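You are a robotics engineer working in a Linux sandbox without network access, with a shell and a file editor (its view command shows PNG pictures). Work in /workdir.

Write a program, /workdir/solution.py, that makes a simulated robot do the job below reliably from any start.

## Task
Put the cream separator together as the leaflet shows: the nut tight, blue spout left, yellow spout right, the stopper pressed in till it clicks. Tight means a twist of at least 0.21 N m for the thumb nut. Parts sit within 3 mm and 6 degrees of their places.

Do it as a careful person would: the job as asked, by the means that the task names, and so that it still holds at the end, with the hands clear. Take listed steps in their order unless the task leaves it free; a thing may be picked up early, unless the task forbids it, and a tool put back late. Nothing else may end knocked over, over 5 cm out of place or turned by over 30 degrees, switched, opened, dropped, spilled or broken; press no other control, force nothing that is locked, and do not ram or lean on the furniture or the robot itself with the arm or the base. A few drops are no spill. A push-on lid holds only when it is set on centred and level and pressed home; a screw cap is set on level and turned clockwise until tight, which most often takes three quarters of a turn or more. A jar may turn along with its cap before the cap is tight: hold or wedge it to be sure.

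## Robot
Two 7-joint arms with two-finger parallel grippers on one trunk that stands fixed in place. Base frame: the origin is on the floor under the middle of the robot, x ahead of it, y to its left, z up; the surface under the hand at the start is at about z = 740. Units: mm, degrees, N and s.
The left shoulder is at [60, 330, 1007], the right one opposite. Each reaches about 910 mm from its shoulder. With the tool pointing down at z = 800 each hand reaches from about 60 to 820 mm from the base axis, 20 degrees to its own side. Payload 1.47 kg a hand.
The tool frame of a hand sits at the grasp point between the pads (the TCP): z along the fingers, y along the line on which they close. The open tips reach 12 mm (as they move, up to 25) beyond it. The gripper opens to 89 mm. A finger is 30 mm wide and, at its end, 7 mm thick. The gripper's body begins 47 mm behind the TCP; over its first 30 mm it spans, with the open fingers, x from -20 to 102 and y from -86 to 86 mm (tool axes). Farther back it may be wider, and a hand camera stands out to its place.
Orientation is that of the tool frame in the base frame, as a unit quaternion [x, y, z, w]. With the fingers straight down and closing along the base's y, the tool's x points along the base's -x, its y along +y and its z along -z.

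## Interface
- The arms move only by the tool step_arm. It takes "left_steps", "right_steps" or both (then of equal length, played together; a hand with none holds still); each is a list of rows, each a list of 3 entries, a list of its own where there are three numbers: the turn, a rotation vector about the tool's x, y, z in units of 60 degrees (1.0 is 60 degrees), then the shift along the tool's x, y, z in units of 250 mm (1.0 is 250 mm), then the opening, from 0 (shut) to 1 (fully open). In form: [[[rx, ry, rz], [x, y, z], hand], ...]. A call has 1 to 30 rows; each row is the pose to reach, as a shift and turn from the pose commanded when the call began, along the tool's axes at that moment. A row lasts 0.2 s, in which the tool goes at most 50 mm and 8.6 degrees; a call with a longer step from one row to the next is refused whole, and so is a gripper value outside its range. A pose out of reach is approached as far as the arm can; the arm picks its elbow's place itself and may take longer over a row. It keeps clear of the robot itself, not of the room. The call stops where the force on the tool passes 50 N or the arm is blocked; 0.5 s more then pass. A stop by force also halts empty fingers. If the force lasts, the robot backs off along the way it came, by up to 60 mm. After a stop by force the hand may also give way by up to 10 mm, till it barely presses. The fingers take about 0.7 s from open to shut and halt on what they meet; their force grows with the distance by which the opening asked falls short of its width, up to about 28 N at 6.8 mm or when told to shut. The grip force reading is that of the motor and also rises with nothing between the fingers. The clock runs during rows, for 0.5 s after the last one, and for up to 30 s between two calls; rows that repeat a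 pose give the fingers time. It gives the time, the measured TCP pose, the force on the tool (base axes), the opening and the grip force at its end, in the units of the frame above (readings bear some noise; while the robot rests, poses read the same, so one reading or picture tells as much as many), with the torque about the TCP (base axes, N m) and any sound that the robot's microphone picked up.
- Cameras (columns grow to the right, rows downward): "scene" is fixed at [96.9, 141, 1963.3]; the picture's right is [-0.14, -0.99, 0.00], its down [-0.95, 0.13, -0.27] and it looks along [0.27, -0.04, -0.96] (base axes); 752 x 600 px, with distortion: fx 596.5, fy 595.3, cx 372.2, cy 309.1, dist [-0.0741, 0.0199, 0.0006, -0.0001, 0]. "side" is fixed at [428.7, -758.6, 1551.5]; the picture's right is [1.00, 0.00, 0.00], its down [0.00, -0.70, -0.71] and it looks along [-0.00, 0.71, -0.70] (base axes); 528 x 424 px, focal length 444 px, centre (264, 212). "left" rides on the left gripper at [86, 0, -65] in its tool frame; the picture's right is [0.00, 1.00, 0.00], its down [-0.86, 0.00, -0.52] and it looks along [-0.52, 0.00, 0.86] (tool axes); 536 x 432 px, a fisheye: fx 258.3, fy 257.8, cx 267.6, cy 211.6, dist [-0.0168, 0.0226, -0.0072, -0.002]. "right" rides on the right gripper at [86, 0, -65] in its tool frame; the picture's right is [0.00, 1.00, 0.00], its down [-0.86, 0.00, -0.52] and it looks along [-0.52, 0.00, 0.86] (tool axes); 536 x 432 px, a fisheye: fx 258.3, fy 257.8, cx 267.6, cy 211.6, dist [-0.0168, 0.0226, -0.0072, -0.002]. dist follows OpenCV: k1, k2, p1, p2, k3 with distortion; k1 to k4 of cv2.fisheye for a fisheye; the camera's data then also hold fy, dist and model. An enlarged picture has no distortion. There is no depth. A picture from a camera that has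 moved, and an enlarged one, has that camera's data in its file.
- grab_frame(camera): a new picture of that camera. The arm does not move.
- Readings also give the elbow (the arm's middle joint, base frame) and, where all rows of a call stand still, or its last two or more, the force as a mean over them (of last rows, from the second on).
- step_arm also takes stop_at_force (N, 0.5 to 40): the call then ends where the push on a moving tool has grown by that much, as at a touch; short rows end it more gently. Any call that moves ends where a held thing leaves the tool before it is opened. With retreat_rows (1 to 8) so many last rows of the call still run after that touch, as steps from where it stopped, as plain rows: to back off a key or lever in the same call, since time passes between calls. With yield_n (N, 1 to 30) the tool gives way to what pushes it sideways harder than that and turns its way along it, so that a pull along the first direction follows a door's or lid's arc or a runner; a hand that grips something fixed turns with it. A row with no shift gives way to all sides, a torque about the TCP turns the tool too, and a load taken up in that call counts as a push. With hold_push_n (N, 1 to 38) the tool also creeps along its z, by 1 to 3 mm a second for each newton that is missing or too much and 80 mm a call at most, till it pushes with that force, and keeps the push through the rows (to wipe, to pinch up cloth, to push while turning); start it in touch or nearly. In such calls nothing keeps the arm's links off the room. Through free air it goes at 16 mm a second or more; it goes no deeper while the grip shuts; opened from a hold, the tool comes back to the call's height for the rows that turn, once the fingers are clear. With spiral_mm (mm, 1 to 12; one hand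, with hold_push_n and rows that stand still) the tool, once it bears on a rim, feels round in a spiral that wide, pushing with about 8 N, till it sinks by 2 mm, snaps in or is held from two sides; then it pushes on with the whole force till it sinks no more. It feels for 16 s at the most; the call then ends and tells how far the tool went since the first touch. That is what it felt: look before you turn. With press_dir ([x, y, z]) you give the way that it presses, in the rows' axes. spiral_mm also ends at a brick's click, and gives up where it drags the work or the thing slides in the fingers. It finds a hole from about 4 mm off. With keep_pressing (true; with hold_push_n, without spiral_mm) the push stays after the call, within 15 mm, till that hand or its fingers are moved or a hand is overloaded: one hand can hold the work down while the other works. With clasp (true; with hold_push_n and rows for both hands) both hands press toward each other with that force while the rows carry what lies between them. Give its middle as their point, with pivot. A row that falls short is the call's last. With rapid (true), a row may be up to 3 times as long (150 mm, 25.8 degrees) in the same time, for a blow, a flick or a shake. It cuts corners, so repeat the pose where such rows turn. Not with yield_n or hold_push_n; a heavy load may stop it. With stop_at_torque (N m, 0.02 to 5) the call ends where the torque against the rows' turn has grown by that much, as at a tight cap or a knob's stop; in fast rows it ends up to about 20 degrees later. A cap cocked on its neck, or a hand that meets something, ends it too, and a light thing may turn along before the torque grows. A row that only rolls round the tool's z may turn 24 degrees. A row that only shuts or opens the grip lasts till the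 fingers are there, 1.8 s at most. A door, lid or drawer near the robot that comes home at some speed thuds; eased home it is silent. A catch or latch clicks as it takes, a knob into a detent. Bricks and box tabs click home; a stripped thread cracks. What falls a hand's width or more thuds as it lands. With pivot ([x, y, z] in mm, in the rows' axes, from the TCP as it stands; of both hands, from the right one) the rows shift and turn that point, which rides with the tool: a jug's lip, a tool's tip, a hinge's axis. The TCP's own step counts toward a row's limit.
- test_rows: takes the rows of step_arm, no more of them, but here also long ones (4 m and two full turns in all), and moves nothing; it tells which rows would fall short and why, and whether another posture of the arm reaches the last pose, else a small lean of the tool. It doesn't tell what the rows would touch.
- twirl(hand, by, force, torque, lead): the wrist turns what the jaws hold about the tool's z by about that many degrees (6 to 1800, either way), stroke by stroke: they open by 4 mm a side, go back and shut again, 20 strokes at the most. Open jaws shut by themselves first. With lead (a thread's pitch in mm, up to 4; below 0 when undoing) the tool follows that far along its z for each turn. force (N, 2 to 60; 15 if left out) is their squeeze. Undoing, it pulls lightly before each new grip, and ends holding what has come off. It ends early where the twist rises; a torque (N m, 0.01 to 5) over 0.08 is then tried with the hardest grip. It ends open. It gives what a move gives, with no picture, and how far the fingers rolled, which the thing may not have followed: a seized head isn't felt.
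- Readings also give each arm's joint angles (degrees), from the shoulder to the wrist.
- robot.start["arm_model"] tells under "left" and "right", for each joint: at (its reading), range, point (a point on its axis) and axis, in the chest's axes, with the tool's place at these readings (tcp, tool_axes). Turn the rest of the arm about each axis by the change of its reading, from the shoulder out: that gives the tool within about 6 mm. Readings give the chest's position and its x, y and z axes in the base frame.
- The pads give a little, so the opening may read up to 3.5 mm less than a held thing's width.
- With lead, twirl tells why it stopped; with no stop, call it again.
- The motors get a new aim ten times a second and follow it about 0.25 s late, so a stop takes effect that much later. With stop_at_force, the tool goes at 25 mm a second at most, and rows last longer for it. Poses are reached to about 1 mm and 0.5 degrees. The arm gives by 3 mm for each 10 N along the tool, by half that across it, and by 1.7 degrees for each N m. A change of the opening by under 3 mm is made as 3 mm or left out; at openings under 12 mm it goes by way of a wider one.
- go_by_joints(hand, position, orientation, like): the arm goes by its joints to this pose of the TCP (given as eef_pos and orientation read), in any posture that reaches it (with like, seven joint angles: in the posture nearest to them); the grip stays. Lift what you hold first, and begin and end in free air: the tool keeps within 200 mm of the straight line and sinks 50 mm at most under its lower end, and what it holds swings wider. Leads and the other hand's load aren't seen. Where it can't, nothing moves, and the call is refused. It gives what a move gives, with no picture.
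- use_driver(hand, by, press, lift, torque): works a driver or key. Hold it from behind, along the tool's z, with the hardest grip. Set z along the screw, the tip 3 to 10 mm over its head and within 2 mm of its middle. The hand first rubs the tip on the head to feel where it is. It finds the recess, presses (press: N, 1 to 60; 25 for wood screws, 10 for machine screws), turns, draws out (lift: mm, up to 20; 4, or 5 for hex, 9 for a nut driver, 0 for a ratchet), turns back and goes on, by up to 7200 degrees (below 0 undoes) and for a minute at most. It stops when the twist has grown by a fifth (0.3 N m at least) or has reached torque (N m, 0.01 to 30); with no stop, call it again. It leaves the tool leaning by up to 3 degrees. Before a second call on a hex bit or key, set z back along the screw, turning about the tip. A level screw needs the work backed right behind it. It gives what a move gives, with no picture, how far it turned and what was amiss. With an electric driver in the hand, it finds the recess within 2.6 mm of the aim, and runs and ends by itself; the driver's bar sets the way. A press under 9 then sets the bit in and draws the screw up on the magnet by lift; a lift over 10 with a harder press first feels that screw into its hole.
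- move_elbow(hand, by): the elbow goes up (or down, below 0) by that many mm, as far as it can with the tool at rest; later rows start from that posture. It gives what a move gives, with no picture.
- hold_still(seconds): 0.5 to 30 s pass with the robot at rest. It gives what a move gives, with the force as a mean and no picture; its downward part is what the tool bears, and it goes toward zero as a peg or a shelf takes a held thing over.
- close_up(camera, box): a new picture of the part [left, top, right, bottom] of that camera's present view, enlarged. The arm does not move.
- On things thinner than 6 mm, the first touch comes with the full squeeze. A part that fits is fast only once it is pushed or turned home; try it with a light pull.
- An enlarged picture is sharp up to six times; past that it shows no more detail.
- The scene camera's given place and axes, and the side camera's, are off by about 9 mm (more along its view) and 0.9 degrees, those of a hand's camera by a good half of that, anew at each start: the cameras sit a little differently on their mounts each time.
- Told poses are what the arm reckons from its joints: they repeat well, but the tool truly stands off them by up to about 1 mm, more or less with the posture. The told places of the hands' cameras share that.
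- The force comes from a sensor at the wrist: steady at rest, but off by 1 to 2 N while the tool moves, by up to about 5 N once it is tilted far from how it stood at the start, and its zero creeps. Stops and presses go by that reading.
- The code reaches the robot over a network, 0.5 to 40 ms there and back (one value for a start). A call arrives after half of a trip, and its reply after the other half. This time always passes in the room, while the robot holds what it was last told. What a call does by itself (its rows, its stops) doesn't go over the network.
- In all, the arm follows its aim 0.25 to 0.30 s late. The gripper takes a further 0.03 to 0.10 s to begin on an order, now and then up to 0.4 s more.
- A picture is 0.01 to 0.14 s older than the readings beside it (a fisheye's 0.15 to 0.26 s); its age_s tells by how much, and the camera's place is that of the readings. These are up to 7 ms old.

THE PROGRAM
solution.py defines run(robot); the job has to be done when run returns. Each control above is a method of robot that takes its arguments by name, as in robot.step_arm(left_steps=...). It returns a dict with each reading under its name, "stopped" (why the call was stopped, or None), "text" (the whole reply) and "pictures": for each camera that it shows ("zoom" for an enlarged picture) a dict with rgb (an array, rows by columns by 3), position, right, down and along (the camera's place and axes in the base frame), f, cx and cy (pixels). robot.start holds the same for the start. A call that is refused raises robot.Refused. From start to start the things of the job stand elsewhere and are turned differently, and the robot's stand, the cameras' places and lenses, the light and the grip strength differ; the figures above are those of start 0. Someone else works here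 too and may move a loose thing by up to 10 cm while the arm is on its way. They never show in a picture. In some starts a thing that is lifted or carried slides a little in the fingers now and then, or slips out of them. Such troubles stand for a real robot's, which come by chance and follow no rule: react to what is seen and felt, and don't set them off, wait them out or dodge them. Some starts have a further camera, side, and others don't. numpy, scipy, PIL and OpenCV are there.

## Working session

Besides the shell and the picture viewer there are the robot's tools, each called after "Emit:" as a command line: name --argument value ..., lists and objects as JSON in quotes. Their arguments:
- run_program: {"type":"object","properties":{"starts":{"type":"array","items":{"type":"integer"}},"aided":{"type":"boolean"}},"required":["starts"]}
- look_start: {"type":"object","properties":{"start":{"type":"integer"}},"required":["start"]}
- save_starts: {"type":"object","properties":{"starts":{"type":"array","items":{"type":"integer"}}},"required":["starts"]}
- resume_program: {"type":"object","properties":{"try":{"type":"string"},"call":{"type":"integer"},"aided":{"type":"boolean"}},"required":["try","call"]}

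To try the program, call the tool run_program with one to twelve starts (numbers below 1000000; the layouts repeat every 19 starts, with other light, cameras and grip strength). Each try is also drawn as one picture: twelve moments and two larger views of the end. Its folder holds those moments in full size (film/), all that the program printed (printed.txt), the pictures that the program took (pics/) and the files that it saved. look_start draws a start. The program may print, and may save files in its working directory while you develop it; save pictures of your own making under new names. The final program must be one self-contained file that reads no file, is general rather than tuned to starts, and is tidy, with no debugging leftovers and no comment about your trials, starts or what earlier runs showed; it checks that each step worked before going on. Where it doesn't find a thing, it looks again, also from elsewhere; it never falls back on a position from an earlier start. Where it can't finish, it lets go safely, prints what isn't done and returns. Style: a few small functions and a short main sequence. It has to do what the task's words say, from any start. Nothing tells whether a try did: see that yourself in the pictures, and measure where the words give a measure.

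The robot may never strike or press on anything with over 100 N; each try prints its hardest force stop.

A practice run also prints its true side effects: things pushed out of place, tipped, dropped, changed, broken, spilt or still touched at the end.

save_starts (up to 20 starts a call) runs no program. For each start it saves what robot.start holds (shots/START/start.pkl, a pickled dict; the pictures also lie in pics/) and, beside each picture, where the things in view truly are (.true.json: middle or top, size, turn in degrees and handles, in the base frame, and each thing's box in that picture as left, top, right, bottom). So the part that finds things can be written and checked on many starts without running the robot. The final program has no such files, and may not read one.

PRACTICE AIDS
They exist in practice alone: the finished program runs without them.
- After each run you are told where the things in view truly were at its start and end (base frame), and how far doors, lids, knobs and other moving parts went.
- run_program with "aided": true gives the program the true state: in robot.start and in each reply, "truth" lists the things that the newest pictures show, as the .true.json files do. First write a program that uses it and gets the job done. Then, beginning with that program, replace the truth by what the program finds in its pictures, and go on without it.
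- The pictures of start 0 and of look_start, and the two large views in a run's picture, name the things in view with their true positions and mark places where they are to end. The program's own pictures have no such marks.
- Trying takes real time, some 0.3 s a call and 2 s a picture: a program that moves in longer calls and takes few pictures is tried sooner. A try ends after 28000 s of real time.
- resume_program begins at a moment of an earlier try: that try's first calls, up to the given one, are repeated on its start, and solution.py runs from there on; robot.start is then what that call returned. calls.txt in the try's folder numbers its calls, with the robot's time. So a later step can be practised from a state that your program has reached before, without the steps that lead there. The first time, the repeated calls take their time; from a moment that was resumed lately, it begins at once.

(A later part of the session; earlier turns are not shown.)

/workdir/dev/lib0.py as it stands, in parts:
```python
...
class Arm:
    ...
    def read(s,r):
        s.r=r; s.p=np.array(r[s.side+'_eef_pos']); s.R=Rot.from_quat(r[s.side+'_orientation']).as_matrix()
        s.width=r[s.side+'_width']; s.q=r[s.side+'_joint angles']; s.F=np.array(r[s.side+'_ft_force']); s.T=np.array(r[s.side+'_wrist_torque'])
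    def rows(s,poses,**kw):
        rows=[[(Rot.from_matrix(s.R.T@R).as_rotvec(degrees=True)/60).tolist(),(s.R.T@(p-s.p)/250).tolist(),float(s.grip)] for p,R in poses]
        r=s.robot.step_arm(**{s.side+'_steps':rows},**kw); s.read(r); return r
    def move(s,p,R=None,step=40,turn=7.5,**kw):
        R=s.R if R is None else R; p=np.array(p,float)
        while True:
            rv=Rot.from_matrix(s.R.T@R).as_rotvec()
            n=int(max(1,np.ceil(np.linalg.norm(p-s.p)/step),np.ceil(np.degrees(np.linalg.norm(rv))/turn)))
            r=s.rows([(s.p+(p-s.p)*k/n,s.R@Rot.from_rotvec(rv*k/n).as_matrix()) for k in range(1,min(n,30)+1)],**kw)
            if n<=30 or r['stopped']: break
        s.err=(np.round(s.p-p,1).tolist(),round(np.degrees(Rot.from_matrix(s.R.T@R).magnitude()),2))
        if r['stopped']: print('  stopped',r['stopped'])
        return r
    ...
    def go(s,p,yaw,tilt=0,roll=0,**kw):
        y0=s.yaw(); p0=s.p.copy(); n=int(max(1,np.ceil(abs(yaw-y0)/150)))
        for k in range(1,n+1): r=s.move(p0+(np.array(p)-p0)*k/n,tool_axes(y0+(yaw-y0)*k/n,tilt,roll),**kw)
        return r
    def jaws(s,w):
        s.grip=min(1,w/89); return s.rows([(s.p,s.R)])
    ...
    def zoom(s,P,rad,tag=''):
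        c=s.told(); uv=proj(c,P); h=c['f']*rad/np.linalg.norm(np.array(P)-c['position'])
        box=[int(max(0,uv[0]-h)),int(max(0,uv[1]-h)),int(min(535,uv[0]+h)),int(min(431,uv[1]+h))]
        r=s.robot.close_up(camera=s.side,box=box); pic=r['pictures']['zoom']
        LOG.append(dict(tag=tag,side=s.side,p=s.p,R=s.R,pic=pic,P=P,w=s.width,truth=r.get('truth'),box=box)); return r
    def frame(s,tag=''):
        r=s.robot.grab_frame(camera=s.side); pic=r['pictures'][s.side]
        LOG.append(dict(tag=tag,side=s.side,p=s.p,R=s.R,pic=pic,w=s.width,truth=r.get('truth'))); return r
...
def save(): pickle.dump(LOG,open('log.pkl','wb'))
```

View /workdir/dev/a.png

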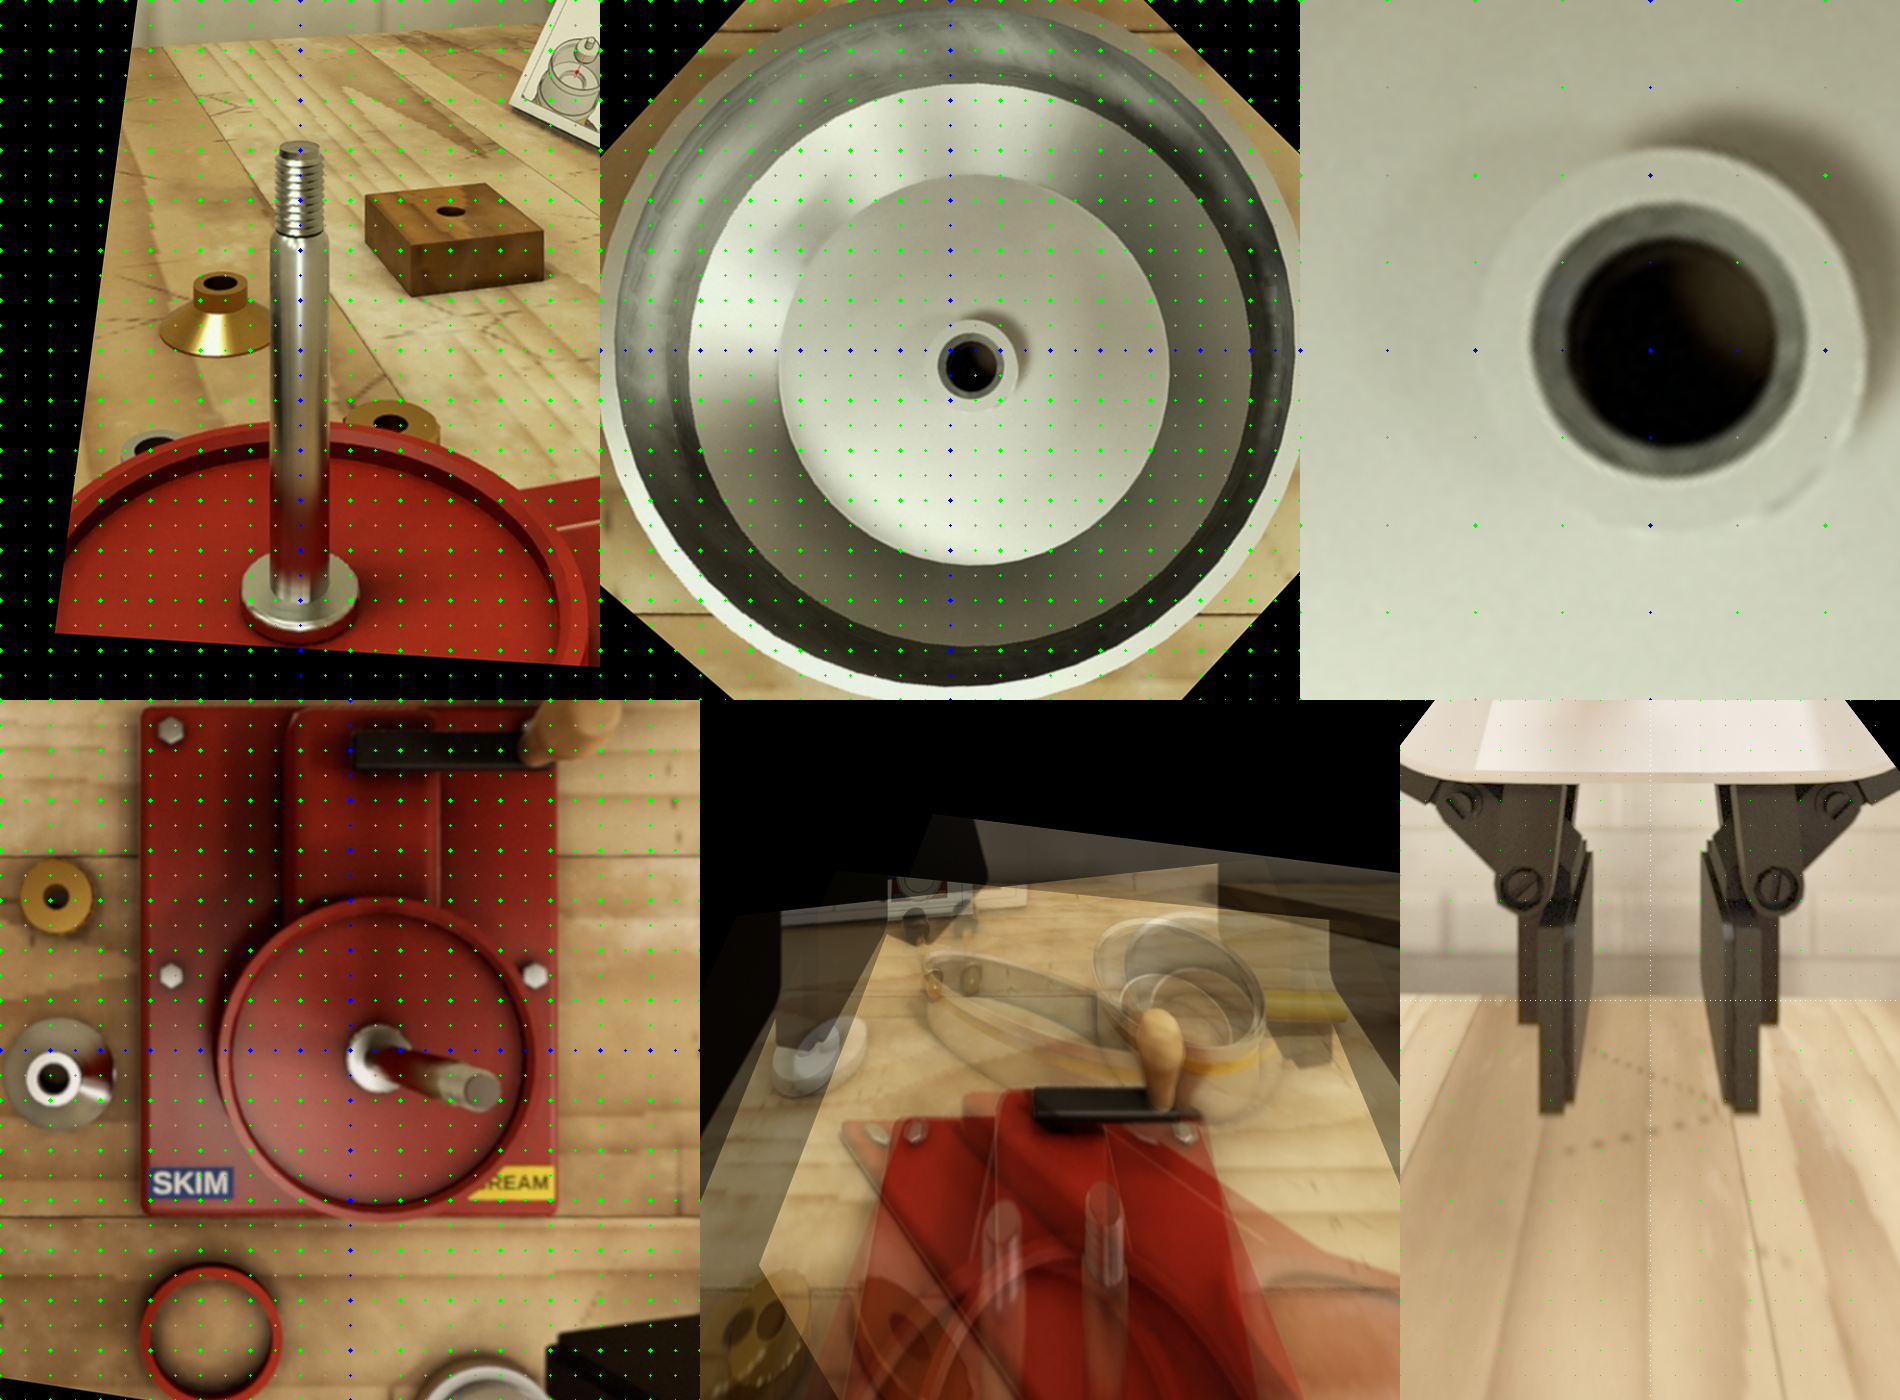

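```bash
cd /workdir
cat > dev/proto.py <<'E'
def tip(w): return 12+np.sqrt(55**2-(w/2-8.9)**2)-42.04
def truth(robot,n,near=None):
    for cam in ('scene','left','right','side'):
        T=[t for t in robot.grab_frame(camera=cam)['truth'] if t['name']==n]
        if T: return T
def show(a,n,tag):
    a.read(a.robot.hold_still(seconds=0.5))
    r=a.zoom(a.p+a.R[:,2]*25,75,tag+' '+n)
    T=[t for t in r['truth'] if t['name']==n]
    t=min(T,key=lambda t:np.linalg.norm(t['centre']-a.p)) if T else None
    print(f'  {tag} {n}: tcp {a.p} w {a.width} g {a.r[a.side+"_grip_force"]} F {a.F} T {a.T}',t and (t['centre'],t['yaw'],t['tilt']))
    return t
def extra(r): return [l for l in r['text'].split('\n') if not l.startswith(('left','right','chest','time_s'))]
def pick(a,n,c,yaw,w,h,shut=0,extra_open=16):
    a.move([a.p[0],a.p[1],max(a.p[2],930)])
    a.grip=min(1,(w+extra_open)/89); a.go([c[0],c[1],a.p[2]],yaw); z=740+h+tip(w)
    a.go([c[0],c[1],z+50],yaw); show(a,n,'above'); a.go([c[0],c[1],z],yaw,step=10); a.jaws(shut); show(a,n,'grip')
    a.go([c[0],c[1],z+30],yaw,step=10); return show(a,n,'lift')
def place(a,n,c,yaw,w,h,seat,clear,open_by=10):
    z=740+h+tip(w)
    a.move([a.p[0],a.p[1],z+clear+20]); a.go([c[0],c[1],z+clear+20],yaw); a.go([c[0],c[1],z+clear+4],yaw); t=show(a,n,'over')
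    r=a.go([c[0],c[1],z+seat],yaw,step=5,stop_at_force=5); print(extra(r)); show(a,n,'down')
    r=a.jaws(w+open_by); print(extra(r)); show(a,n,'open'); a.move([a.p[0],a.p[1],max(930,a.p[2]+50)],step=15); show(a,n,'up')
E
cat dev/lib0.py dev/proto.py - > solution.py <<'E'
def run(robot):
    L,Rr=Arm(robot,'left'),Arm(robot,'right')
    T={}
    for t in robot.start['truth']: T.setdefault(t['name'],[]).append(np.array(t['centre']))
    Rr.go([350,-480,1080],90)
    B=[480,-100]
    L.go([480,400,900],-90)
    for w in (89,58,20):
        L.jaws(w); L.go([480,400,775],-90); r=L.go([480,400,745],-90,step=1,stop_at_force=3); print('touch',w,L.p,L.F,740+tip(w),extra(r)); L.go([480,400,780],-90); print(L.err)
    for d in (.3,.3,-.3,1,-1,3,-3):
        L.rows([(L.p+[d,0,0],L.R)]*2); print(d,L.p,L.frame()['pictures']['left']['position'])
    try:
      for n,k,w,h,seat,shut in [('bowl foot',0,48.6,12,62,0),('rubber ring',0,58,2.5,73,55),('steel cone',0,21,11.5,72,0),('steel cone',1,21,11.5,79,0),('steel cone',2,21,11.5,86,0),('brass cone',0,21,11.5,93,0),('bowl hood',0,58,14,69,0)]:
        yaw=-90 if k==2 else -130
        if k==2: yaw=90
        pick(L,n,T[n][k],yaw,w,h,shut); place(L,n,B,-130,w,h,seat,142)
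      n='thumb nut'; pick(L,n,T[n][0],-130,30,3); z=740+3+tip(30)
      L.move([L.p[0],L.p[1],z+160]); L.go([*B,z+160],-100); L.go([*B,z+146],-100); show(L,n,'over')
      r=L.go([*B,z+130],-100,step=2,stop_at_force=4); show(L,n,'down')
      for k in range(3):
        r=robot.twirl(hand='left',by=1800,force=15,torque=0.3,lead=1.5); L.read(r); print(extra(r),r['stopped'],r['time_s'],[k for k in r if not k.startswith(('left','right'))]); show(L,n,'twirl')
        if r['stopped']: break
      L.move(L.p+[0,0,50]); show(L,n,'up')
    finally: save()
E
```

```text
(no output)
```

Emit:
run_program --starts '[2]' --aided true

```text
start 2: the program ran to its end; ended at 409 s after 244 calls; force stops 0; side effects: none; picture: runs/006_start2/film.png
truly, at the start (base frame, mm): bowl foot middle [323.0, -156.0, 755.0], turned 61.0 degrees; rubber ring middle [363.0, -44.0, 744.0], turned -146.0 degrees; steel cone middle [353.0, 120.0, 749.0], turned -47.0 degrees; steel cone middle [379.0, 252.0, 749.0], turned 75.0 degrees; steel cone middle [469.0, 18.0, 749.0], turned -43.0 degrees; brass cone middle [510.0, 125.0, 749.0], turned -126.0 degrees; bowl hood middle [343.0, 350.0, 768.0], turned -161.0 degrees; blue spout middle [333.0, -322.0, 765.0], turned -91.0 degrees; yellow spout middle [675.0, -225.0, 764.0], turned -86.0 degrees; float chamber middle [385.0, -502.0, 761.0], turned -69.0 degrees; milk float middle [657.0, 48.0, 751.0], turned 136.0 degrees; milk tank middle [622.0, -565.0, 777.0], turned 163.0 degrees; thumb nut middle [541.0, 18.0, 747.0], turned -43.0 degrees; tank stopper middle [741.0, -15.0, 750.0], turned -83.0 degrees; tap block middle [620.0, 160.0, 751.0], turned -90.0 degrees
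truly, at the end (base frame, mm): bowl foot middle [481.0, -100.0, 809.0], turned 62.0 degrees; rubber ring middle [363.0, -44.0, 744.0], turned -145.0 degrees; steel cone middle [481.0, -100.0, 824.0], turned -51.0 degrees; steel cone middle [330.0, 230.0, 749.0], turned 87.0 degrees; steel cone middle [480.0, -100.0, 833.0], turned 98.0 degrees; brass cone middle [512.0, 127.0, 749.0], turned -140.0 degrees; bowl hood middle [480.0, -101.0, 832.0], turned -164.0 degrees; blue spout middle [333.0, -322.0, 765.0], turned -91.0 degrees; yellow spout middle [675.0, -225.0, 764.0], turned -86.0 degrees; float chamber middle [385.0, -502.0, 761.0], turned -69.0 degrees; milk float middle [657.0, 48.0, 751.0], turned 136.0 degrees; milk tank middle [622.0, -565.0, 777.0], turned 163.0 degrees; thumb nut middle [480.0, -100.0, 875.0], turned -8.0 degrees; tank stopper middle [741.0, -15.0, 750.0], turned -83.0 degrees; tap block middle [620.0, 160.0, 751.0], turned -90.0 degrees
-161.0, 1)
  over bowl hood: tcp [478.4 -99.3 921.1] w 57.1 g 27.3 F [-0.2  0.3 -0.6] T [-0.04 -0.03  0.  ] ([479.0, -100.0, 915.0], -161.0, 1)
[]
  down bowl hood: tcp [ 480.1 -100.2  844.3] w 56.8 g 26.5 F [-0.4  0.5 -0.4] T [-0.08 -0.06  0.01] ([480.0, -101.0, 834.0], -164.0, 1)
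[]
  open bowl hood: tcp [ 480.1 -100.2  844.3] w 68.3 g 0.0 F [-0.4  0.6  0.3] T [-0.09 -0.06  0.01] ([480.0, -101.0, 832.0], -164.0, 0)
  up bowl hood: tcp [ 480.2 -100.7  929.5] w 68.3 g 0.0 F [-0.4  0.3  0. ] T [-0.05 -0.07  0.  ] ([480.0, -101.0, 832.0], -164.0, 0)
  above thumb nut: tcp [541.3  19.3 817.7] w 46.2 g 0.0 F [-0.4  0.   0.7] T [-0.01 -0.06  0.01] ([541.0, 18.0, 747.0], -43.0, 0)
  grip thumb nut: tcp [540.8  17.9 767.3] w 29.9 g 27.8 F [-0.4  0.3  0.8] T [-0.03 -0.06  0.01] ([541.0, 18.0, 748.0], -43.0, 0)
  lift thumb nut: tcp [541.4  17.5 797.3] w 29.9 g 27.9 F [ 0.   0.5 -0.3] T [-0.08 -0.01  0.01] ([542.0, 17.0, 778.0], -43.0, 0)
  over thumb nut: tcp [479.3 -99.9 913.6] w 29.9 g 27.9 F [-0.5  0.1  0.2] T [-0.03 -0.08  0.01] ([479.0, -100.0, 894.0], -13.0, 1)
  stopped stopped in row 7 (left hand): the force on the tool changed by as much as was asked; the commanded pose now lies on the row's line, as far along as the tool got
  down thumb nut: tcp [479.7 -99.8 904.1] w 29.9 g 28.2 F [-1.1  2.3  1.1] T [0.01 0.16 0.01] ([480.0, -100.0, 884.0], -13.0, 0)
['fingers rolled: 1000.0', 'strokes: 7'] None 308.8 ['stopped', 'text', 'time_s', 'chest position', 'chest axes', 'fingers rolled', 'strokes', 'truth', 'pictures']
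  twirl thumb nut: tcp [478.8 -99.4 899.6] w 45.2 g 0.1 F [-0.2  0.5 -0.1] T [-0.06 -0.03  0.01] ([480.0, -100.0, 880.0], 68.0, 0)
['fingers rolled: 930.0', 'strokes: 6'] None 370.4 ['stopped', 'text', 'time_s', 'chest position', 'chest axes', 'fingers rolled', 'strokes', 'truth', 'pictures']
  twirl thumb nut: tcp [479.5 -99.2 896.7] w 45.2 g 0.0 F [-0.3  0.2  0.3] T [-0.05 -0.05  0.  ] ([480.0, -100.0, 876.0], -143.0, 0)
['fingers rolled: 233.0', 'strokes: 4', 'stopped: the twist at the wrist rose to the torque asked for'] the twist at the wrist rose to the torque asked for 406.4 ['stopped', 'text', 'time_s', 'chest position', 'chest axes', 'fingers rolled', 'strokes', 'truth', 'pictures']
  twirl thumb nut: tcp [479.7 -99.4 896.3] w 45.2 g 0.2 F [-0.2  0.3  0.2] T [-0.05 -0.03  0.01] ([480.0, -100.0, 875.0], -8.0, 0)
  up thumb nut: tcp [479.1 -99.4 946.4] w 0.0 g 22.5 F [-0.2  0.4  0.4] T [-0.06 -0.03  0.01] ([480.0, -100.0, 875.0], -8.0, 0)
```

```bash
cd /workdir; cat runs/006_start2/printed.txt | sed 's/  */ /g' | cut -c1-420
```

```text
 stopped stopped in row 26 (left hand): the force on the tool changed by as much as was asked; the commanded pose now lies on the row's line, as far along as the tool got
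touch 89 [480.3 399.2 751.9] [0. 0.3 0.9] 751.8842173451097 ["stopped in row 26 (left hand): the force on the tool changed by as much as was asked; the commanded pose now lies on the row's line, as far along as the tool got"]
([-0.2, 0.2, -0.2], np.float64(0.16))
 stopped stopped in row 16 (left hand): the force on the tool changed by as much as was asked; the commanded pose now lies on the row's line, as far along as the tool got
touch 58 [480.6 399.7 761.2] [-0.7 0.1 0.3] 761.155605280141 ["stopped in row 16 (left hand): the force on the tool changed by as much as was asked; the commanded pose now lies on the row's line, as far along as the tool got"]
([-0.9, -0.3, -0.4], np.float64(0.42))
 stopped stopped in row 13 (left hand): the force on the tool changed by as much as was asked; the commanded pose now lies on the row's line, as far along as the tool got
touch 20 [480. 400.2 765. ] [0. 0.4 0.3] 764.9489988997799 ["stopped in row 13 (left hand): the force on the tool changed by as much as was asked; the commanded pose now lies on the row's line, as far along as the tool got"]
([0.2, 0.3, -0.1], np.float64(0.33))
0.3 [480.2 400.3 779.7] [480.4 313.9 844.6]
0.3 [480.2 400.3 779.8] [480.3 313.9 844.6]
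-0.3 [480.2 400.3 779.8] [480.3 313.9 844.6]
1 [481.1 400.4 779.8] [481.4 313.9 844. ]
-1 [480.2 400.3 779.8] [480.6 313.6 844.2]
3 [483.4 399.9 779.6] [483.6 313.7 844.2]
-3 [480.7 400.2 779.9] [480.9 314. 844.3]
 above bowl foot: tcp [ 322.5 -156. 824.3] w 64.3 g 0.1 F [0.1 0.2 0.3] T [-0.03 0.01 0.01] ([323.0, -156.0, 755.0], 61.0, 0)
 grip bowl foot: tcp [ 322.7 -155.8 775. ] w 47.6 g 28.3 F [-0.8 0.4 0.3] T [-0.06 -0.12 -0.01] ([323.0, -156.0, 755.0], 61.0, 0)
 lift bowl foot: tcp [ 323.1 -156. 804.3] w 47.6 g 27.4 F [-0.5 0.2 -1. ] T [-0.03 -0.08 0.01] ([324.0, -156.0, 784.0], 61.0, 0)
 over bowl foot: tcp [480.3 -99.6 921.1] w 47.6 g 27.6 F [-0.2 0.3 -0.9] T [-0.04 -0.04 0. ] ([481.0, -100.0, 901.0], 61.0, 0)
[]
 down bowl foot: tcp [480.2 -99.9 837. ] w 47.6 g 27.7 F [-0.4 0.3 -0.8] T [-0.05 -0.06 0.01] ([481.0, -100.0, 817.0], 61.0, 0)
[]
 open bowl foot: tcp [480.1 -99.9 836.9] w 58.1 g 0.1 F [-0.5 0.6 0.4] T [-0.09 -0.07 0. ] ([480.0, -100.0, 809.0], 62.0, 0)
 up bowl foot: tcp [ 479.8 -100. 929.7] w 58.1 g 0.2 F [-0.1 0.5 0.4] T [-0.07 -0.02 0. ] ([480.0, -100.0, 809.0], 62.0, 0)
 above rubber ring: tcp [364.2 -44.1 814.6] w 74.1 g 0.1 F [-0.4 0.3 0.5] T [-0.05 -0.07 0.01] ([363.0, -44.0, 744.0], -146.0, 0)
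 grip rubber ring: tcp [362.8 -43.8 763.5] w 55.8 g 0.9 F [-0.5 0.4 0.4] T [-0.05 -0.07 0. ] ([363.0, -45.0, 744.0], -145.0, 0)
 lift rubber ring: tcp [362.9 -44.4 793.6] w 55.1 g 0.1 F [-0.5 0. 0.2] T [ 0.01 -0.07 -0.01] ([363.0, -44.0, 744.0], -145.0, 0)
 over rubber ring: tcp [479.4 -99.1 909.2] w 55.1 g 0.1 F [-0.5 0. 0.7] T [-0.01 -0.08 0.01] ([363.0, -44.0, 744.0], -145.0, 0)
[]
 down rubber ring: tcp [ 480.5 -100. 836.7] w 55.1 g 0.1 F [0. 0.3 0.5] T [-0.03 0. 0.01] ([363.0, -44.0, 744.0], -145.0, 0)
[]
 open rubber ring: tcp [ 480.5 -100. 836.7] w 68.0 g 0.0 F [0.1 0.4 0.2] T [-0.05 0. 0.01] ([363.0, -44.0, 744.0], -145.0, 0)
 up rubber ring: tcp [ 480.5 -100.4 929.7] w 68.0 g 0.0 F [-0.1 0.4 0.2] T [-0.06 -0.02 0. ] ([363.0, -44.0, 744.0], -145.0, 0)
 above steel cone: tcp [353.6 119.5 826.4] w 37.1 g 0.0 F [-0.5 0.2 0.4] T [-0.04 -0.08 0. ] ([353.0, 120.0, 749.0], -47.0, 0)
 grip steel cone: tcp [352.8 120.6 776.5] w 20.7 g 27.9 F [-0.2 0.3 0.5] T [-0.05 -0.03 0.01] ([353.0, 120.0, 749.0], -47.0, 0)
 lift steel cone: tcp [353. 119.9 806.2] w 20.7 g 27.8 F [-0.1 0.3 -0.2] T [-0.04 -0.03 -0.01] ([353.0, 120.0, 779.0], -46.0, 0)
 over steel cone: tcp [480.3 -99.4 922.5] w 20.7 g 28.0 F [-0.2 0.2 0.1] T [-0.03 -0.03 0.01] ([481.0, -100.0, 895.0], -49.0, 0)
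 stopped stopped in row 15 (left hand): the force on the tool changed by as much as was asked; the commanded pose now lies on the row's line, as far along as the tool got
["stopped in row 15 (left hand): the force on the tool changed by as much as was asked; the commanded pose now lies on the row's line, as far along as the tool got"]
 down steel cone: tcp [ 480.3 -100.2 851.9] w 20.7 g 28.0 F [-0.3 -0.2 0.5] T [ 0.05 -0.03 0. ] ([481.0, -100.0, 824.0], -50.0, 0)
[]
 open steel cone: tcp [ 480.3 -100.2 852. ] w 30.3 g 0.0 F [ 0. -0.2 0.5] T [ 0.03 -0.01 0.01] ([481.0, -100.0, 824.0], -50.0, 0)
 up steel cone: tcp [ 479.4 -100.1 929.9] w 30.3 g 0.1 F [-0.1 0.3 0.3] T [-0.05 -0.02 0. ] ([481.0, -100.0, 824.0], -50.0, 0)
 above steel cone: tcp [379.7 251.5 826.8] w 36.7 g 0.1 F [-0.4 0.4 0.3] T [-0.06 -0.05 0. ] ([330.0, 230.0, 749.0], 87.0, 0)
 grip steel cone: tcp [378.5 252.9 776.2] w 0.0 g 22.6 F [ 0.2 -0.1 0.1] T [0.02 0.03 0. ] ([330.0, 230.0, 749.0], 87.0, 0)
 lift steel cone: tcp [378.1 252.1 806. ] w 0.0 g 22.5 F [ 0.1 -0.1 0.1] T [0.01 0.01 0. ] ([330.0, 230.0, 749.0], 87.0, 0)
 over steel cone: tcp [ 479.3 -100.2 922.4] w 0.0 g 22.3 F [0.2 0.1 0.2] T [-0.01 0.01 0. ] ([481.0, -100.0, 824.0], -50.0, 0)
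 stopped stopped in row 6 (left hand): the force on the tool changed by as much as was asked; the commanded pose now lies on the row's line, as far along as the tool got
["stopped in row 6 (left hand): the force on the tool changed by as much as was asked; the commanded pose now lies on the row's line, as far along as the tool got"]
 down steel cone: tcp [ 479.7 -100.4 904.9] w 0.0 g 23.0 F [-0.2 0.1 0.4] T [-0.02 -0.04 0. ] ([481.0, -100.0, 824.0], -50.0, 0)
[]
 open steel cone: tcp [ 479.7 -100.4 904.9] w 30.9 g 0.1 F [-0.1 0.3 0.3] T [-0.04 -0.03 0. ] ([481.0, -100.0, 824.0], -50.0, 0)
 up steel cone: tcp [ 479.5 -100.4 954.3] w 30.9 g 0.0 F [-0.3 0.4 0.2] T [-0.06 -0.05 -0.01] ([481.0, -100.0, 824.0], -50.0, 0)
 above steel cone: tcp [469.1 18.1 826.6] w 36.7 g 0.0 F [0. 0.5 0.3] T [-0.07 0. 0. ] ([469.0, 18.0, 749.0], -43.0, 0)
 grip steel cone: tcp [469. 18. 776.2] w 20.4 g 28.4 F [-0.1 0. 0.9] T [ 0. -0.05 0. ] ([469.0, 18.0, 749.0], -43.0, 0)
 lift steel cone: tcp [468.9 18.1 806.8] w 20.4 g 27.9 F [-0.2 0.3 0.2] T [-0.05 -0.04 0. ] ([469.0, 19.0, 779.0], -43.0, 1)
 over steel cone: tcp [ 480.1 -100.3 922.7] w 20.4 g 28.6 F [-0.1 0. 0.1] T [-0.01 -0.03 0.01] ([480.0, -101.0, 895.0], 97.0, 1)
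[]
 down steel cone: tcp [480.6 -99.6 862.6] w 20.4 g 28.1 F [-0.2 0.2 0.3] T [-0.02 -0.04 0.01] ([480.0, -101.0, 835.0], 97.0, 1)
[]
 open steel cone: tcp [480.7 -99.8 862.5] w 30.3 g 0.0 F [-0.2 0.2 0.6] T [-0.04 -0.04 0.01] ([480.0, -100.0, 833.0], 99.0, 1)
 up steel cone: tcp [480.4 -99.8 929.1] w 30.3 g 0.0 F [-0.2 0.3 -0.2] T [-0.04 -0.04 0.01] ([480.0, -100.0, 833.0], 99.0, 1)
 above brass cone: tcp [510.4 124.4 826.1] w 36.4 g 0.0 F [-0.2 0.2 0.5] T [-0.04 -0.02 0. ] ([510.0, 125.0, 749.0], -126.0, 0)
 grip brass cone: tcp [509.8 125. 776.7] w 20.7 g 27.9 F [0. 0.2 0.5] T [-0.07 -0.01 0. ] ([510.0, 125.0, 749.0], -126.0, 0)
 lift brass cone: tcp [510.4 125.4 806.2] w 20.7 g 27.8 F [-0.4 0.5 -0.2] T [-0.07 -0.07 0. ] ([510.0, 125.0, 778.0], -126.0, 0)
 stopped stopped in row 4 (left hand): the held thing left the tool; the commanded pose is now the measured one
 over brass cone: tcp [ 480.1 -100.2 923.2] w 0.0 g 22.4 F [0.1 0.3 0. ] T [-0.04 0.01 -0.01] ([512.0, 127.0, 749.0], -140.0, 0)
 stopped stopped in row 6 (left hand): the force on the tool changed by as much as was asked; the commanded pose now lies on the row's line, as far along as the tool got
["stopped in row 6 (left hand): the force on the tool changed by as much as was asked; the commanded pose now lies on the row's line, as far along as the tool got"]
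 down brass cone: tcp [ 479.7 -100.4 904.9] w 0.0 g 23.4 F [-0.2 -0.2 0.4] T [ 0.04 -0.03 0.01] ([512.0, 127.0, 749.0], -140.0, 0)
[]
 open brass cone: tcp [ 479.7 -100.4 904.9] w 30.9 g 0.0 F [0. 0. 0.4] T [ 0. -0.01 -0.01] ([512.0, 127.0, 749.0], -140.0, 0)
 up brass cone: tcp [ 480. -101. 954.5] w 30.9 g 0.1 F [-0.4 -0.2 0.4] T [ 0.03 -0.07 0.01] ([512.0, 127.0, 749.0], -140.0, 0)
 above bowl hood: tcp [342.6 349.4 825.2] w 73.4 g 0.0 F [-0.6 0.4 0.5] T [-0.05 -0.11 0.01] ([343.0, 350.0, 768.0], -161.0, 0)
 grip bowl hood: tcp [342.2 350.5 774.7] w 57.1 g 27.6 F [-0.2 0.2 0.4] T [0.04 0.01 0. ] ([342.0, 350.0, 768.0], -161.0, 0)
 lift bowl hood: tcp [342.9 350.5 805. ] w 57.1 g 27.7 F [-0.1 0.2 -0.8] T [-0.02 -0.02 -0.01] ([343.0, 350.0, 798.0], -161.0, 1)
 over bowl hood: tcp [478.4 -99.3 921.1] w 57.1 g 27.3 F [-0.2 0.3 -0.6] T [-0.04 -0.03 0. ] ([479.0, -100.0, 915.0], -161.0, 1)
[]
 down bowl hood: tcp [ 480.1 -100.2 844.3] w 56.8 g 26.5 F [-0.4 0.5 -0.4] T [-0.08 -0.06 0.01] ([480.0, -101.0, 834.0], -164.0, 1)
[]
 open bowl hood: tcp [ 480.1 -100.2 844.3] w 68.3 g 0.0 F [-0.4 0.6 0.3] T [-0.09 -0.06 0.01] ([480.0, -101.0, 832.0], -164.0, 0)
 up bowl hood: tcp [ 480.2 -100.7 929.5] w 68.3 g 0.0 F [-0.4 0.3 0. ] T [-0.05 -0.07 0. ] ([480.0, -101.0, 832.0], -164.0, 0)
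 above thumb nut: tcp [541.3 19.3 817.7] w 46.2 g 0.0 F [-0.4 0. 0.7] T [-0.01 -0.06 0.01] ([541.0, 18.0, 747.0], -43.0, 0)
 grip thumb nut: tcp [540.8 17.9 767.3] w 29.9 g 27.8 F [-0.4 0.3 0.8] T [-0.03 -0.06 0.01] ([541.0, 18.0, 748.0], -43.0, 0)
 lift thumb nut: tcp [541.4 17.5 797.3] w 29.9 g 27.9 F [ 0. 0.5 -0.3] T [-0.08 -0.01 0.01] ([542.0, 17.0, 778.0], -43.0, 0)
 over thumb nut: tcp [479.3 -99.9 913.6] w 29.9 g 27.9 F [-0.5 0.1 0.2] T [-0.03 -0.08 0.01] ([479.0, -100.0, 894.0], -13.0, 1)
 stopped stopped in row 7 (left hand): the force on the tool changed by as much as was asked; the commanded pose now lies on the row's line, as far along as the tool got
 down thumb nut: tcp [479.7 -99.8 904.1] w 29.9 g 28.2 F [-1.1 2.3 1.1] T [0.01 0.16 0.01] ([480.0, -100.0, 884.0], -13.0, 0)
['fingers rolled: 1000.0', 'strokes: 7'] None 308.8 ['stopped', 'text', 'time_s', 'chest position', 'chest axes', 'fingers rolled', 'strokes', 'truth', 'pictures']
 twirl thumb nut: tcp [478.8 -99.4 899.6] w 45.2 g 0.1 F [-0.2 0.5 -0.1] T [-0.06 -0.03 0.01] ([480.0, -100.0, 880.0], 68.0, 0)
['fingers rolled: 930.0', 'strokes: 6'] None 370.4 ['stopped', 'text', 'time_s', 'chest position', 'chest axes', 'fingers rolled', 'strokes', 'truth', 'pictures']
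 twirl thumb nut: tcp [479.5 -99.2 896.7] w 45.2 g 0.0 F [-0.3 0.2 0.3] T [-0.05 -0.05 0. ] ([480.0, -100.0, 876.0], -143.0, 0)
['fingers rolled: 233.0', 'strokes: 4', 'stopped: the twist at the wrist rose to the torque asked for'] the twist at the wrist rose to the torque asked for 406.4 ['stopped', 'text', 'time_s', 'chest position', 'chest axes', 'fingers rolled', 'strokes', 'truth', 'pictures']
 twirl thumb nut: tcp [479.7 -99.4 896.3] w 45.2 g 0.2 F [-0.2 0.3 0.2] T [-0.05 -0.03 0.01] ([480.0, -100.0, 875.0], -8.0, 0)
 up thumb nut: tcp [479.1 -99.4 946.4] w 0.0 g 22.5 F [-0.2 0.4 0.4] T [-0.06 -0.03 0.01] ([480.0, -100.0, 875.0], -8.0, 0)
```

```bash
cd /workdir; cat > dev/lm.py <<'E'
import sys,pickle,re,cv2,numpy as np,glob
L=pickle.load(open(glob.glob(f'/workdir/runs/{sys.argv[1]}*/log.pkl')[0],'rb')); cols=int(sys.argv[3]); sz=int(sys.argv[4])
ims=[]
for i,l in enumerate(L):
    if re.search(sys.argv[2],f"{i} {l['tag']}"):
        im=l['pic']['rgb']; im=im[::-1,::-1] if l['side'] in('left','right') else im
        o=cv2.resize(im,(sz,sz),interpolation=cv2.INTER_AREA); cv2.putText(o,f"{i} {l['tag']}",(3,14),0,.5,(0,255,0)); ims.append(o)
while len(ims)%cols: ims.append(ims[0]*0)
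cv2.imwrite('/workdir/dev/a.png',np.vstack([np.hstack(ims[k:k+cols]) for k in range(0,len(ims),cols)])[...,::-1])
E
python3 dev/lm.py 006 '(above|over|down) bowl foot|(grip|down) rubber|lift brass|(over|down|up) bowl hood|(over|down|up) thumb' 4 400
```

```text
(no output)
```

View /workdir/dev/a.png

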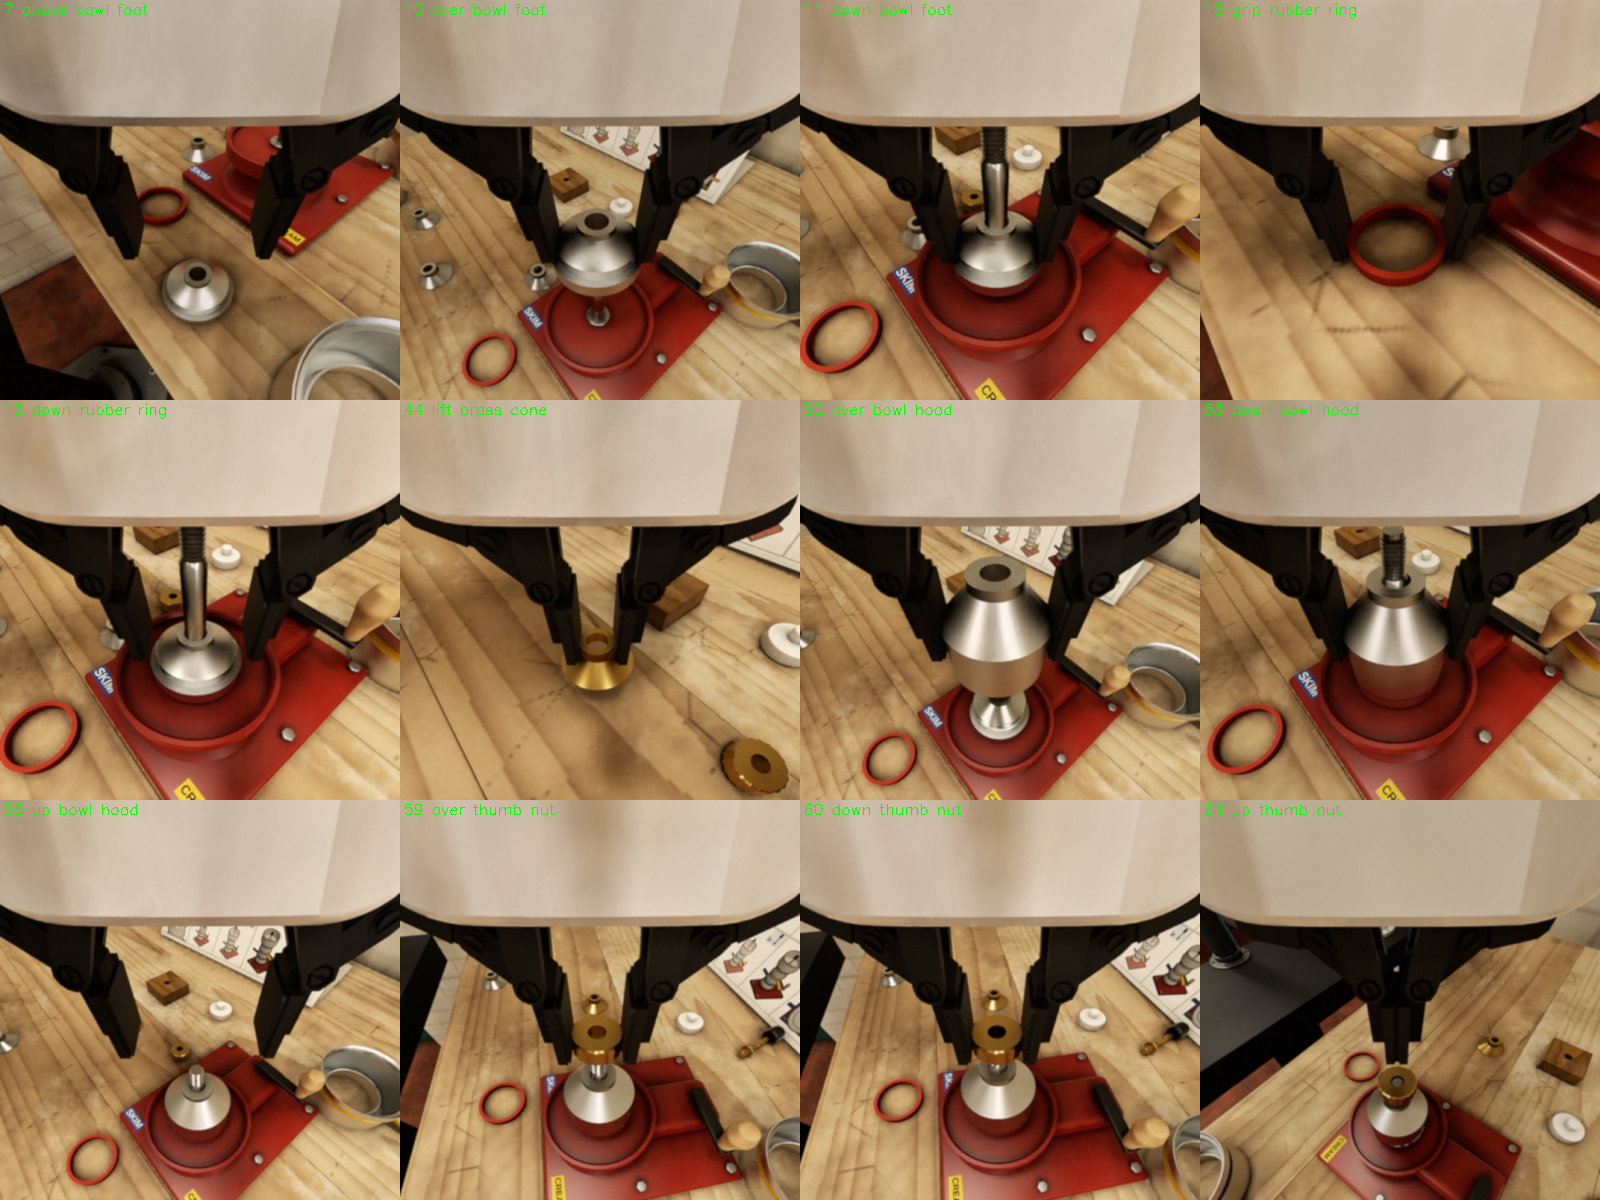

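```bash
cd /workdir
sed -i "s/print(f'  {tag} {n}: tcp {a.p} w {a.width} g {a.r\[a.side+\"_grip_force\"\]} F {a.F} T {a.T}'/print(f' {tag} {n[:9]}: {a.p.tolist()} w{a.width} g{a.r[a.side+\"_grip_force\"]} F{a.F.tolist()}'/" dev/proto.py; sed -i "s/print('  stopped',r\['stopped'\])/print('  ',r['stopped'][:90])/" dev/lib0.py
cat dev/lib0.py dev/proto.py - > solution.py <<'E'
def run(robot):
    L,Rr=Arm(robot,'left'),Arm(robot,'right')
    B=np.array([480,-100])
    try:
      n='rubber ring'; c=[363,-44]
      L.jaws(70); L.go([*c,950],-130)
      for shut in (54,52,49,44,0):
        L.go([*c,800],-130);L.go([*c,763.5],-130); L.jaws(shut); show(L,n,f'grip{shut}'); L.go([*c,790],-130); show(L,n,f'lift{shut}'); L.go([*c,764],-130); L.jaws(70)
      L.go([*c,950],-130); L.go([350,450,1000],-90)
      for n,c,a,H,r,seat,dy in [('blue spout',[333.5,-290.3],180,51,51,50,181),('yellow spout',[672.6,-193.3],-150,47.7,51,94.5,-4),('float chamber',[385,-502.4],180,42,51,136,0),('milk tank',[621.5,-565],180,74.5,69,171.5,0)]:
        yaw=a+90 if n=='blue spout' else a-90
        yaw=(yaw+180)%360-180
        e=lambda a: np.array([np.cos(np.radians(a)),np.sin(np.radians(a))])
        h=H-17
        t=pick(Rr,n,np.array(c)+r*e(a),yaw,8,h,0,14)
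        z=740+h+25; g=B+r*e(a+dy); clear=max(150,seat+25)
        Rr.move([*Rr.p[:2],z+clear+10]); Rr.go([*g,z+clear+10],yaw+dy); Rr.go([*g,z+clear],yaw+dy); show(Rr,n,'over')
        Rr.go([*g,z+seat-3],yaw+dy,step=5,stop_at_force=8); show(Rr,n,'down'); Rr.jaws(20); show(Rr,n,'open'); Rr.move([*Rr.p[:2],z+clear+20],step=15); show(Rr,n,'up')
    finally: save()
E
```

```text
(no output)
```

Emit:
resume_program --try "006_start2" --call 243 --aided true

```text
start 2: the program ran to its end; ended at 569 s after 162 calls; force stops 1, the hardest at 50 N; side effects: none; picture: runs/007_start2/film.png
truly, at the start (base frame, mm): bowl foot middle [323.0, -156.0, 755.0], turned 61.0 degrees; rubber ring middle [363.0, -44.0, 744.0], turned -146.0 degrees; steel cone middle [353.0, 120.0, 749.0], turned -47.0 degrees; steel cone middle [379.0, 252.0, 749.0], turned 75.0 degrees; steel cone middle [469.0, 18.0, 749.0], turned -43.0 degrees; brass cone middle [510.0, 125.0, 749.0], turned -126.0 degrees; bowl hood middle [343.0, 350.0, 768.0], turned -161.0 degrees; blue spout middle [333.0, -322.0, 765.0], turned -91.0 degrees; yellow spout middle [675.0, -225.0, 764.0], turned -86.0 degrees; float chamber middle [385.0, -502.0, 761.0], turned -69.0 degrees; milk float middle [657.0, 48.0, 751.0], turned 136.0 degrees; milk tank middle [622.0, -565.0, 777.0], turned 163.0 degrees; thumb nut middle [541.0, 18.0, 747.0], turned -43.0 degrees; tank stopper middle [741.0, -15.0, 750.0], turned -83.0 degrees; tap block middle [620.0, 160.0, 751.0], turned -90.0 degrees
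truly, at the end (base frame, mm): bowl foot middle [480.0, -100.0, 809.0], turned 62.0 degrees; rubber ring middle [364.0, -44.0, 744.0], turned -141.0 degrees; steel cone middle [481.0, -100.0, 824.0], turned -51.0 degrees; steel cone middle [330.0, 230.0, 749.0], turned 87.0 degrees; steel cone middle [480.0, -100.0, 833.0], turned 98.0 degrees; brass cone middle [512.0, 127.0, 749.0], turned -140.0 degrees; bowl hood middle [479.0, -100.0, 832.0], turned -164.0 degrees; blue spout middle [479.0, -68.0, 816.0], turned 89.0 degrees; yellow spout middle [479.0, -132.0, 859.0], turned -91.0 degrees; float chamber middle [478.0, -100.0, 898.0], turned -69.0 degrees; milk float middle [657.0, 48.0, 751.0], turned 136.0 degrees; milk tank middle [479.0, -100.0, 951.0], turned 163.0 degrees; thumb nut middle [480.0, -100.0, 875.0], turned -8.0 degrees; tank stopper middle [741.0, -15.0, 750.0], turned -83.0 degrees; tap block middle [620.0, 160.0, 751.0], turned -90.0 degrees
, -0.2] ([481.0, -67.0, 816.0], 88.0, 0)
 above yellow sp: [628.0, -218.8, 846.0] w20.4 g0.0 F[0.2, -0.1, 0.0] ([675.0, -225.0, 764.0], -86.0, 0)
 grip yellow sp: [628.5, -218.5, 795.8] w9.2 g27.7 F[0.2, 0.2, 0.6] ([674.0, -225.0, 765.0], -84.0, 1)
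 lift yellow sp: [628.7, -219.0, 824.7] w9.2 g28.1 F[0.2, -0.3, -0.9] ([673.0, -226.0, 792.0], -84.0, 4)
 over yellow sp: [434.5, -122.3, 946.2] w9.2 g28.1 F[0.2, -0.1, -0.8] ([479.0, -132.0, 913.0], -88.0, 4)
   stopped in row 12 (right hand): the force on the tool changed by as much as was asked; the
 down yellow sp: [434.2, -122.3, 893.5] w9.2 g28.7 F[0.0, -0.5, -0.1] ([478.0, -133.0, 861.0], -89.0, 3)
 open yellow sp: [434.2, -122.4, 893.5] w20.4 g0.0 F[0.2, -0.1, 0.1] ([477.0, -132.0, 859.0], -90.0, 0)
 up yellow sp: [434.2, -121.9, 965.2] w20.4 g0.0 F[0.3, -0.2, 0.0] ([477.0, -132.0, 859.0], -90.0, 0)
 above float cha: [333.8, -502.8, 840.2] w20.4 g0.0 F[0.3, -0.1, -0.1] ([385.0, -502.0, 761.0], -69.0, 0)
 grip float cha: [333.5, -502.4, 789.8] w9.2 g28.2 F[0.1, 0.3, 1.2] ([383.0, -502.0, 761.0], -69.0, 0)
 lift float cha: [333.9, -502.0, 819.1] w9.2 g27.7 F[0.2, 0.0, -1.0] ([382.0, -502.0, 788.0], -69.0, 4)
 over float cha: [429.0, -99.1, 950.5] w9.2 g27.7 F[0.1, 0.1, -0.7] ([476.0, -99.0, 916.0], -69.0, 8)
   stopped in row 6 (right hand): the force on the tool changed by as much as was asked; the 
 down float cha: [428.6, -100.2, 931.0] w9.2 g28.1 F[0.1, -0.3, 0.3] ([477.0, -100.0, 900.0], -69.0, 5)
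 open float cha: [428.6, -100.2, 931.0] w20.4 g0.0 F[0.3, -0.1, 0.0] ([477.0, -99.0, 899.0], -69.0, 4)
 up float cha: [428.9, -99.8, 970.1] w20.4 g0.1 F[0.2, -0.1, -0.2] ([477.0, -99.0, 899.0], -69.0, 4)
 above milk tank: [551.9, -565.1, 872.3] w20.4 g0.1 F[0.0, 0.0, -0.2] ([622.0, -565.0, 777.0], 163.0, 0)
 grip milk tank: [552.4, -564.7, 822.0] w4.4 g26.2 F[0.0, 0.3, 0.0] ([620.0, -565.0, 778.0], 164.0, 0)
 lift milk tank: [552.5, -564.9, 852.4] w4.4 g26.2 F[0.4, 0.0, -1.6] ([620.0, -565.0, 807.0], 164.0, 0)
 over milk tank: [411.6, -100.5, 1019.1] w4.4 g26.3 F[0.1, 0.0, -1.5] ([480.0, -101.0, 974.0], 164.0, 1)
   stopped in row 6 (right hand): the force on the tool changed by as much as was asked; the 
 down milk tank: [411.2, -99.3, 994.8] w4.4 g26.2 F[0.0, 0.1, 0.1] ([479.0, -100.0, 951.0], 163.0, 0)
 open milk tank: [411.2, -99.3, 994.8] w20.1 g0.1 F[0.3, -0.1, -0.2] ([479.0, -100.0, 951.0], 163.0, 0)
 up milk tank: [410.8, -99.7, 1038.8] w20.1 g0.0 F[0.1, 0.0, -0.2] ([479.0, -100.0, 951.0], 163.0, 0)
```

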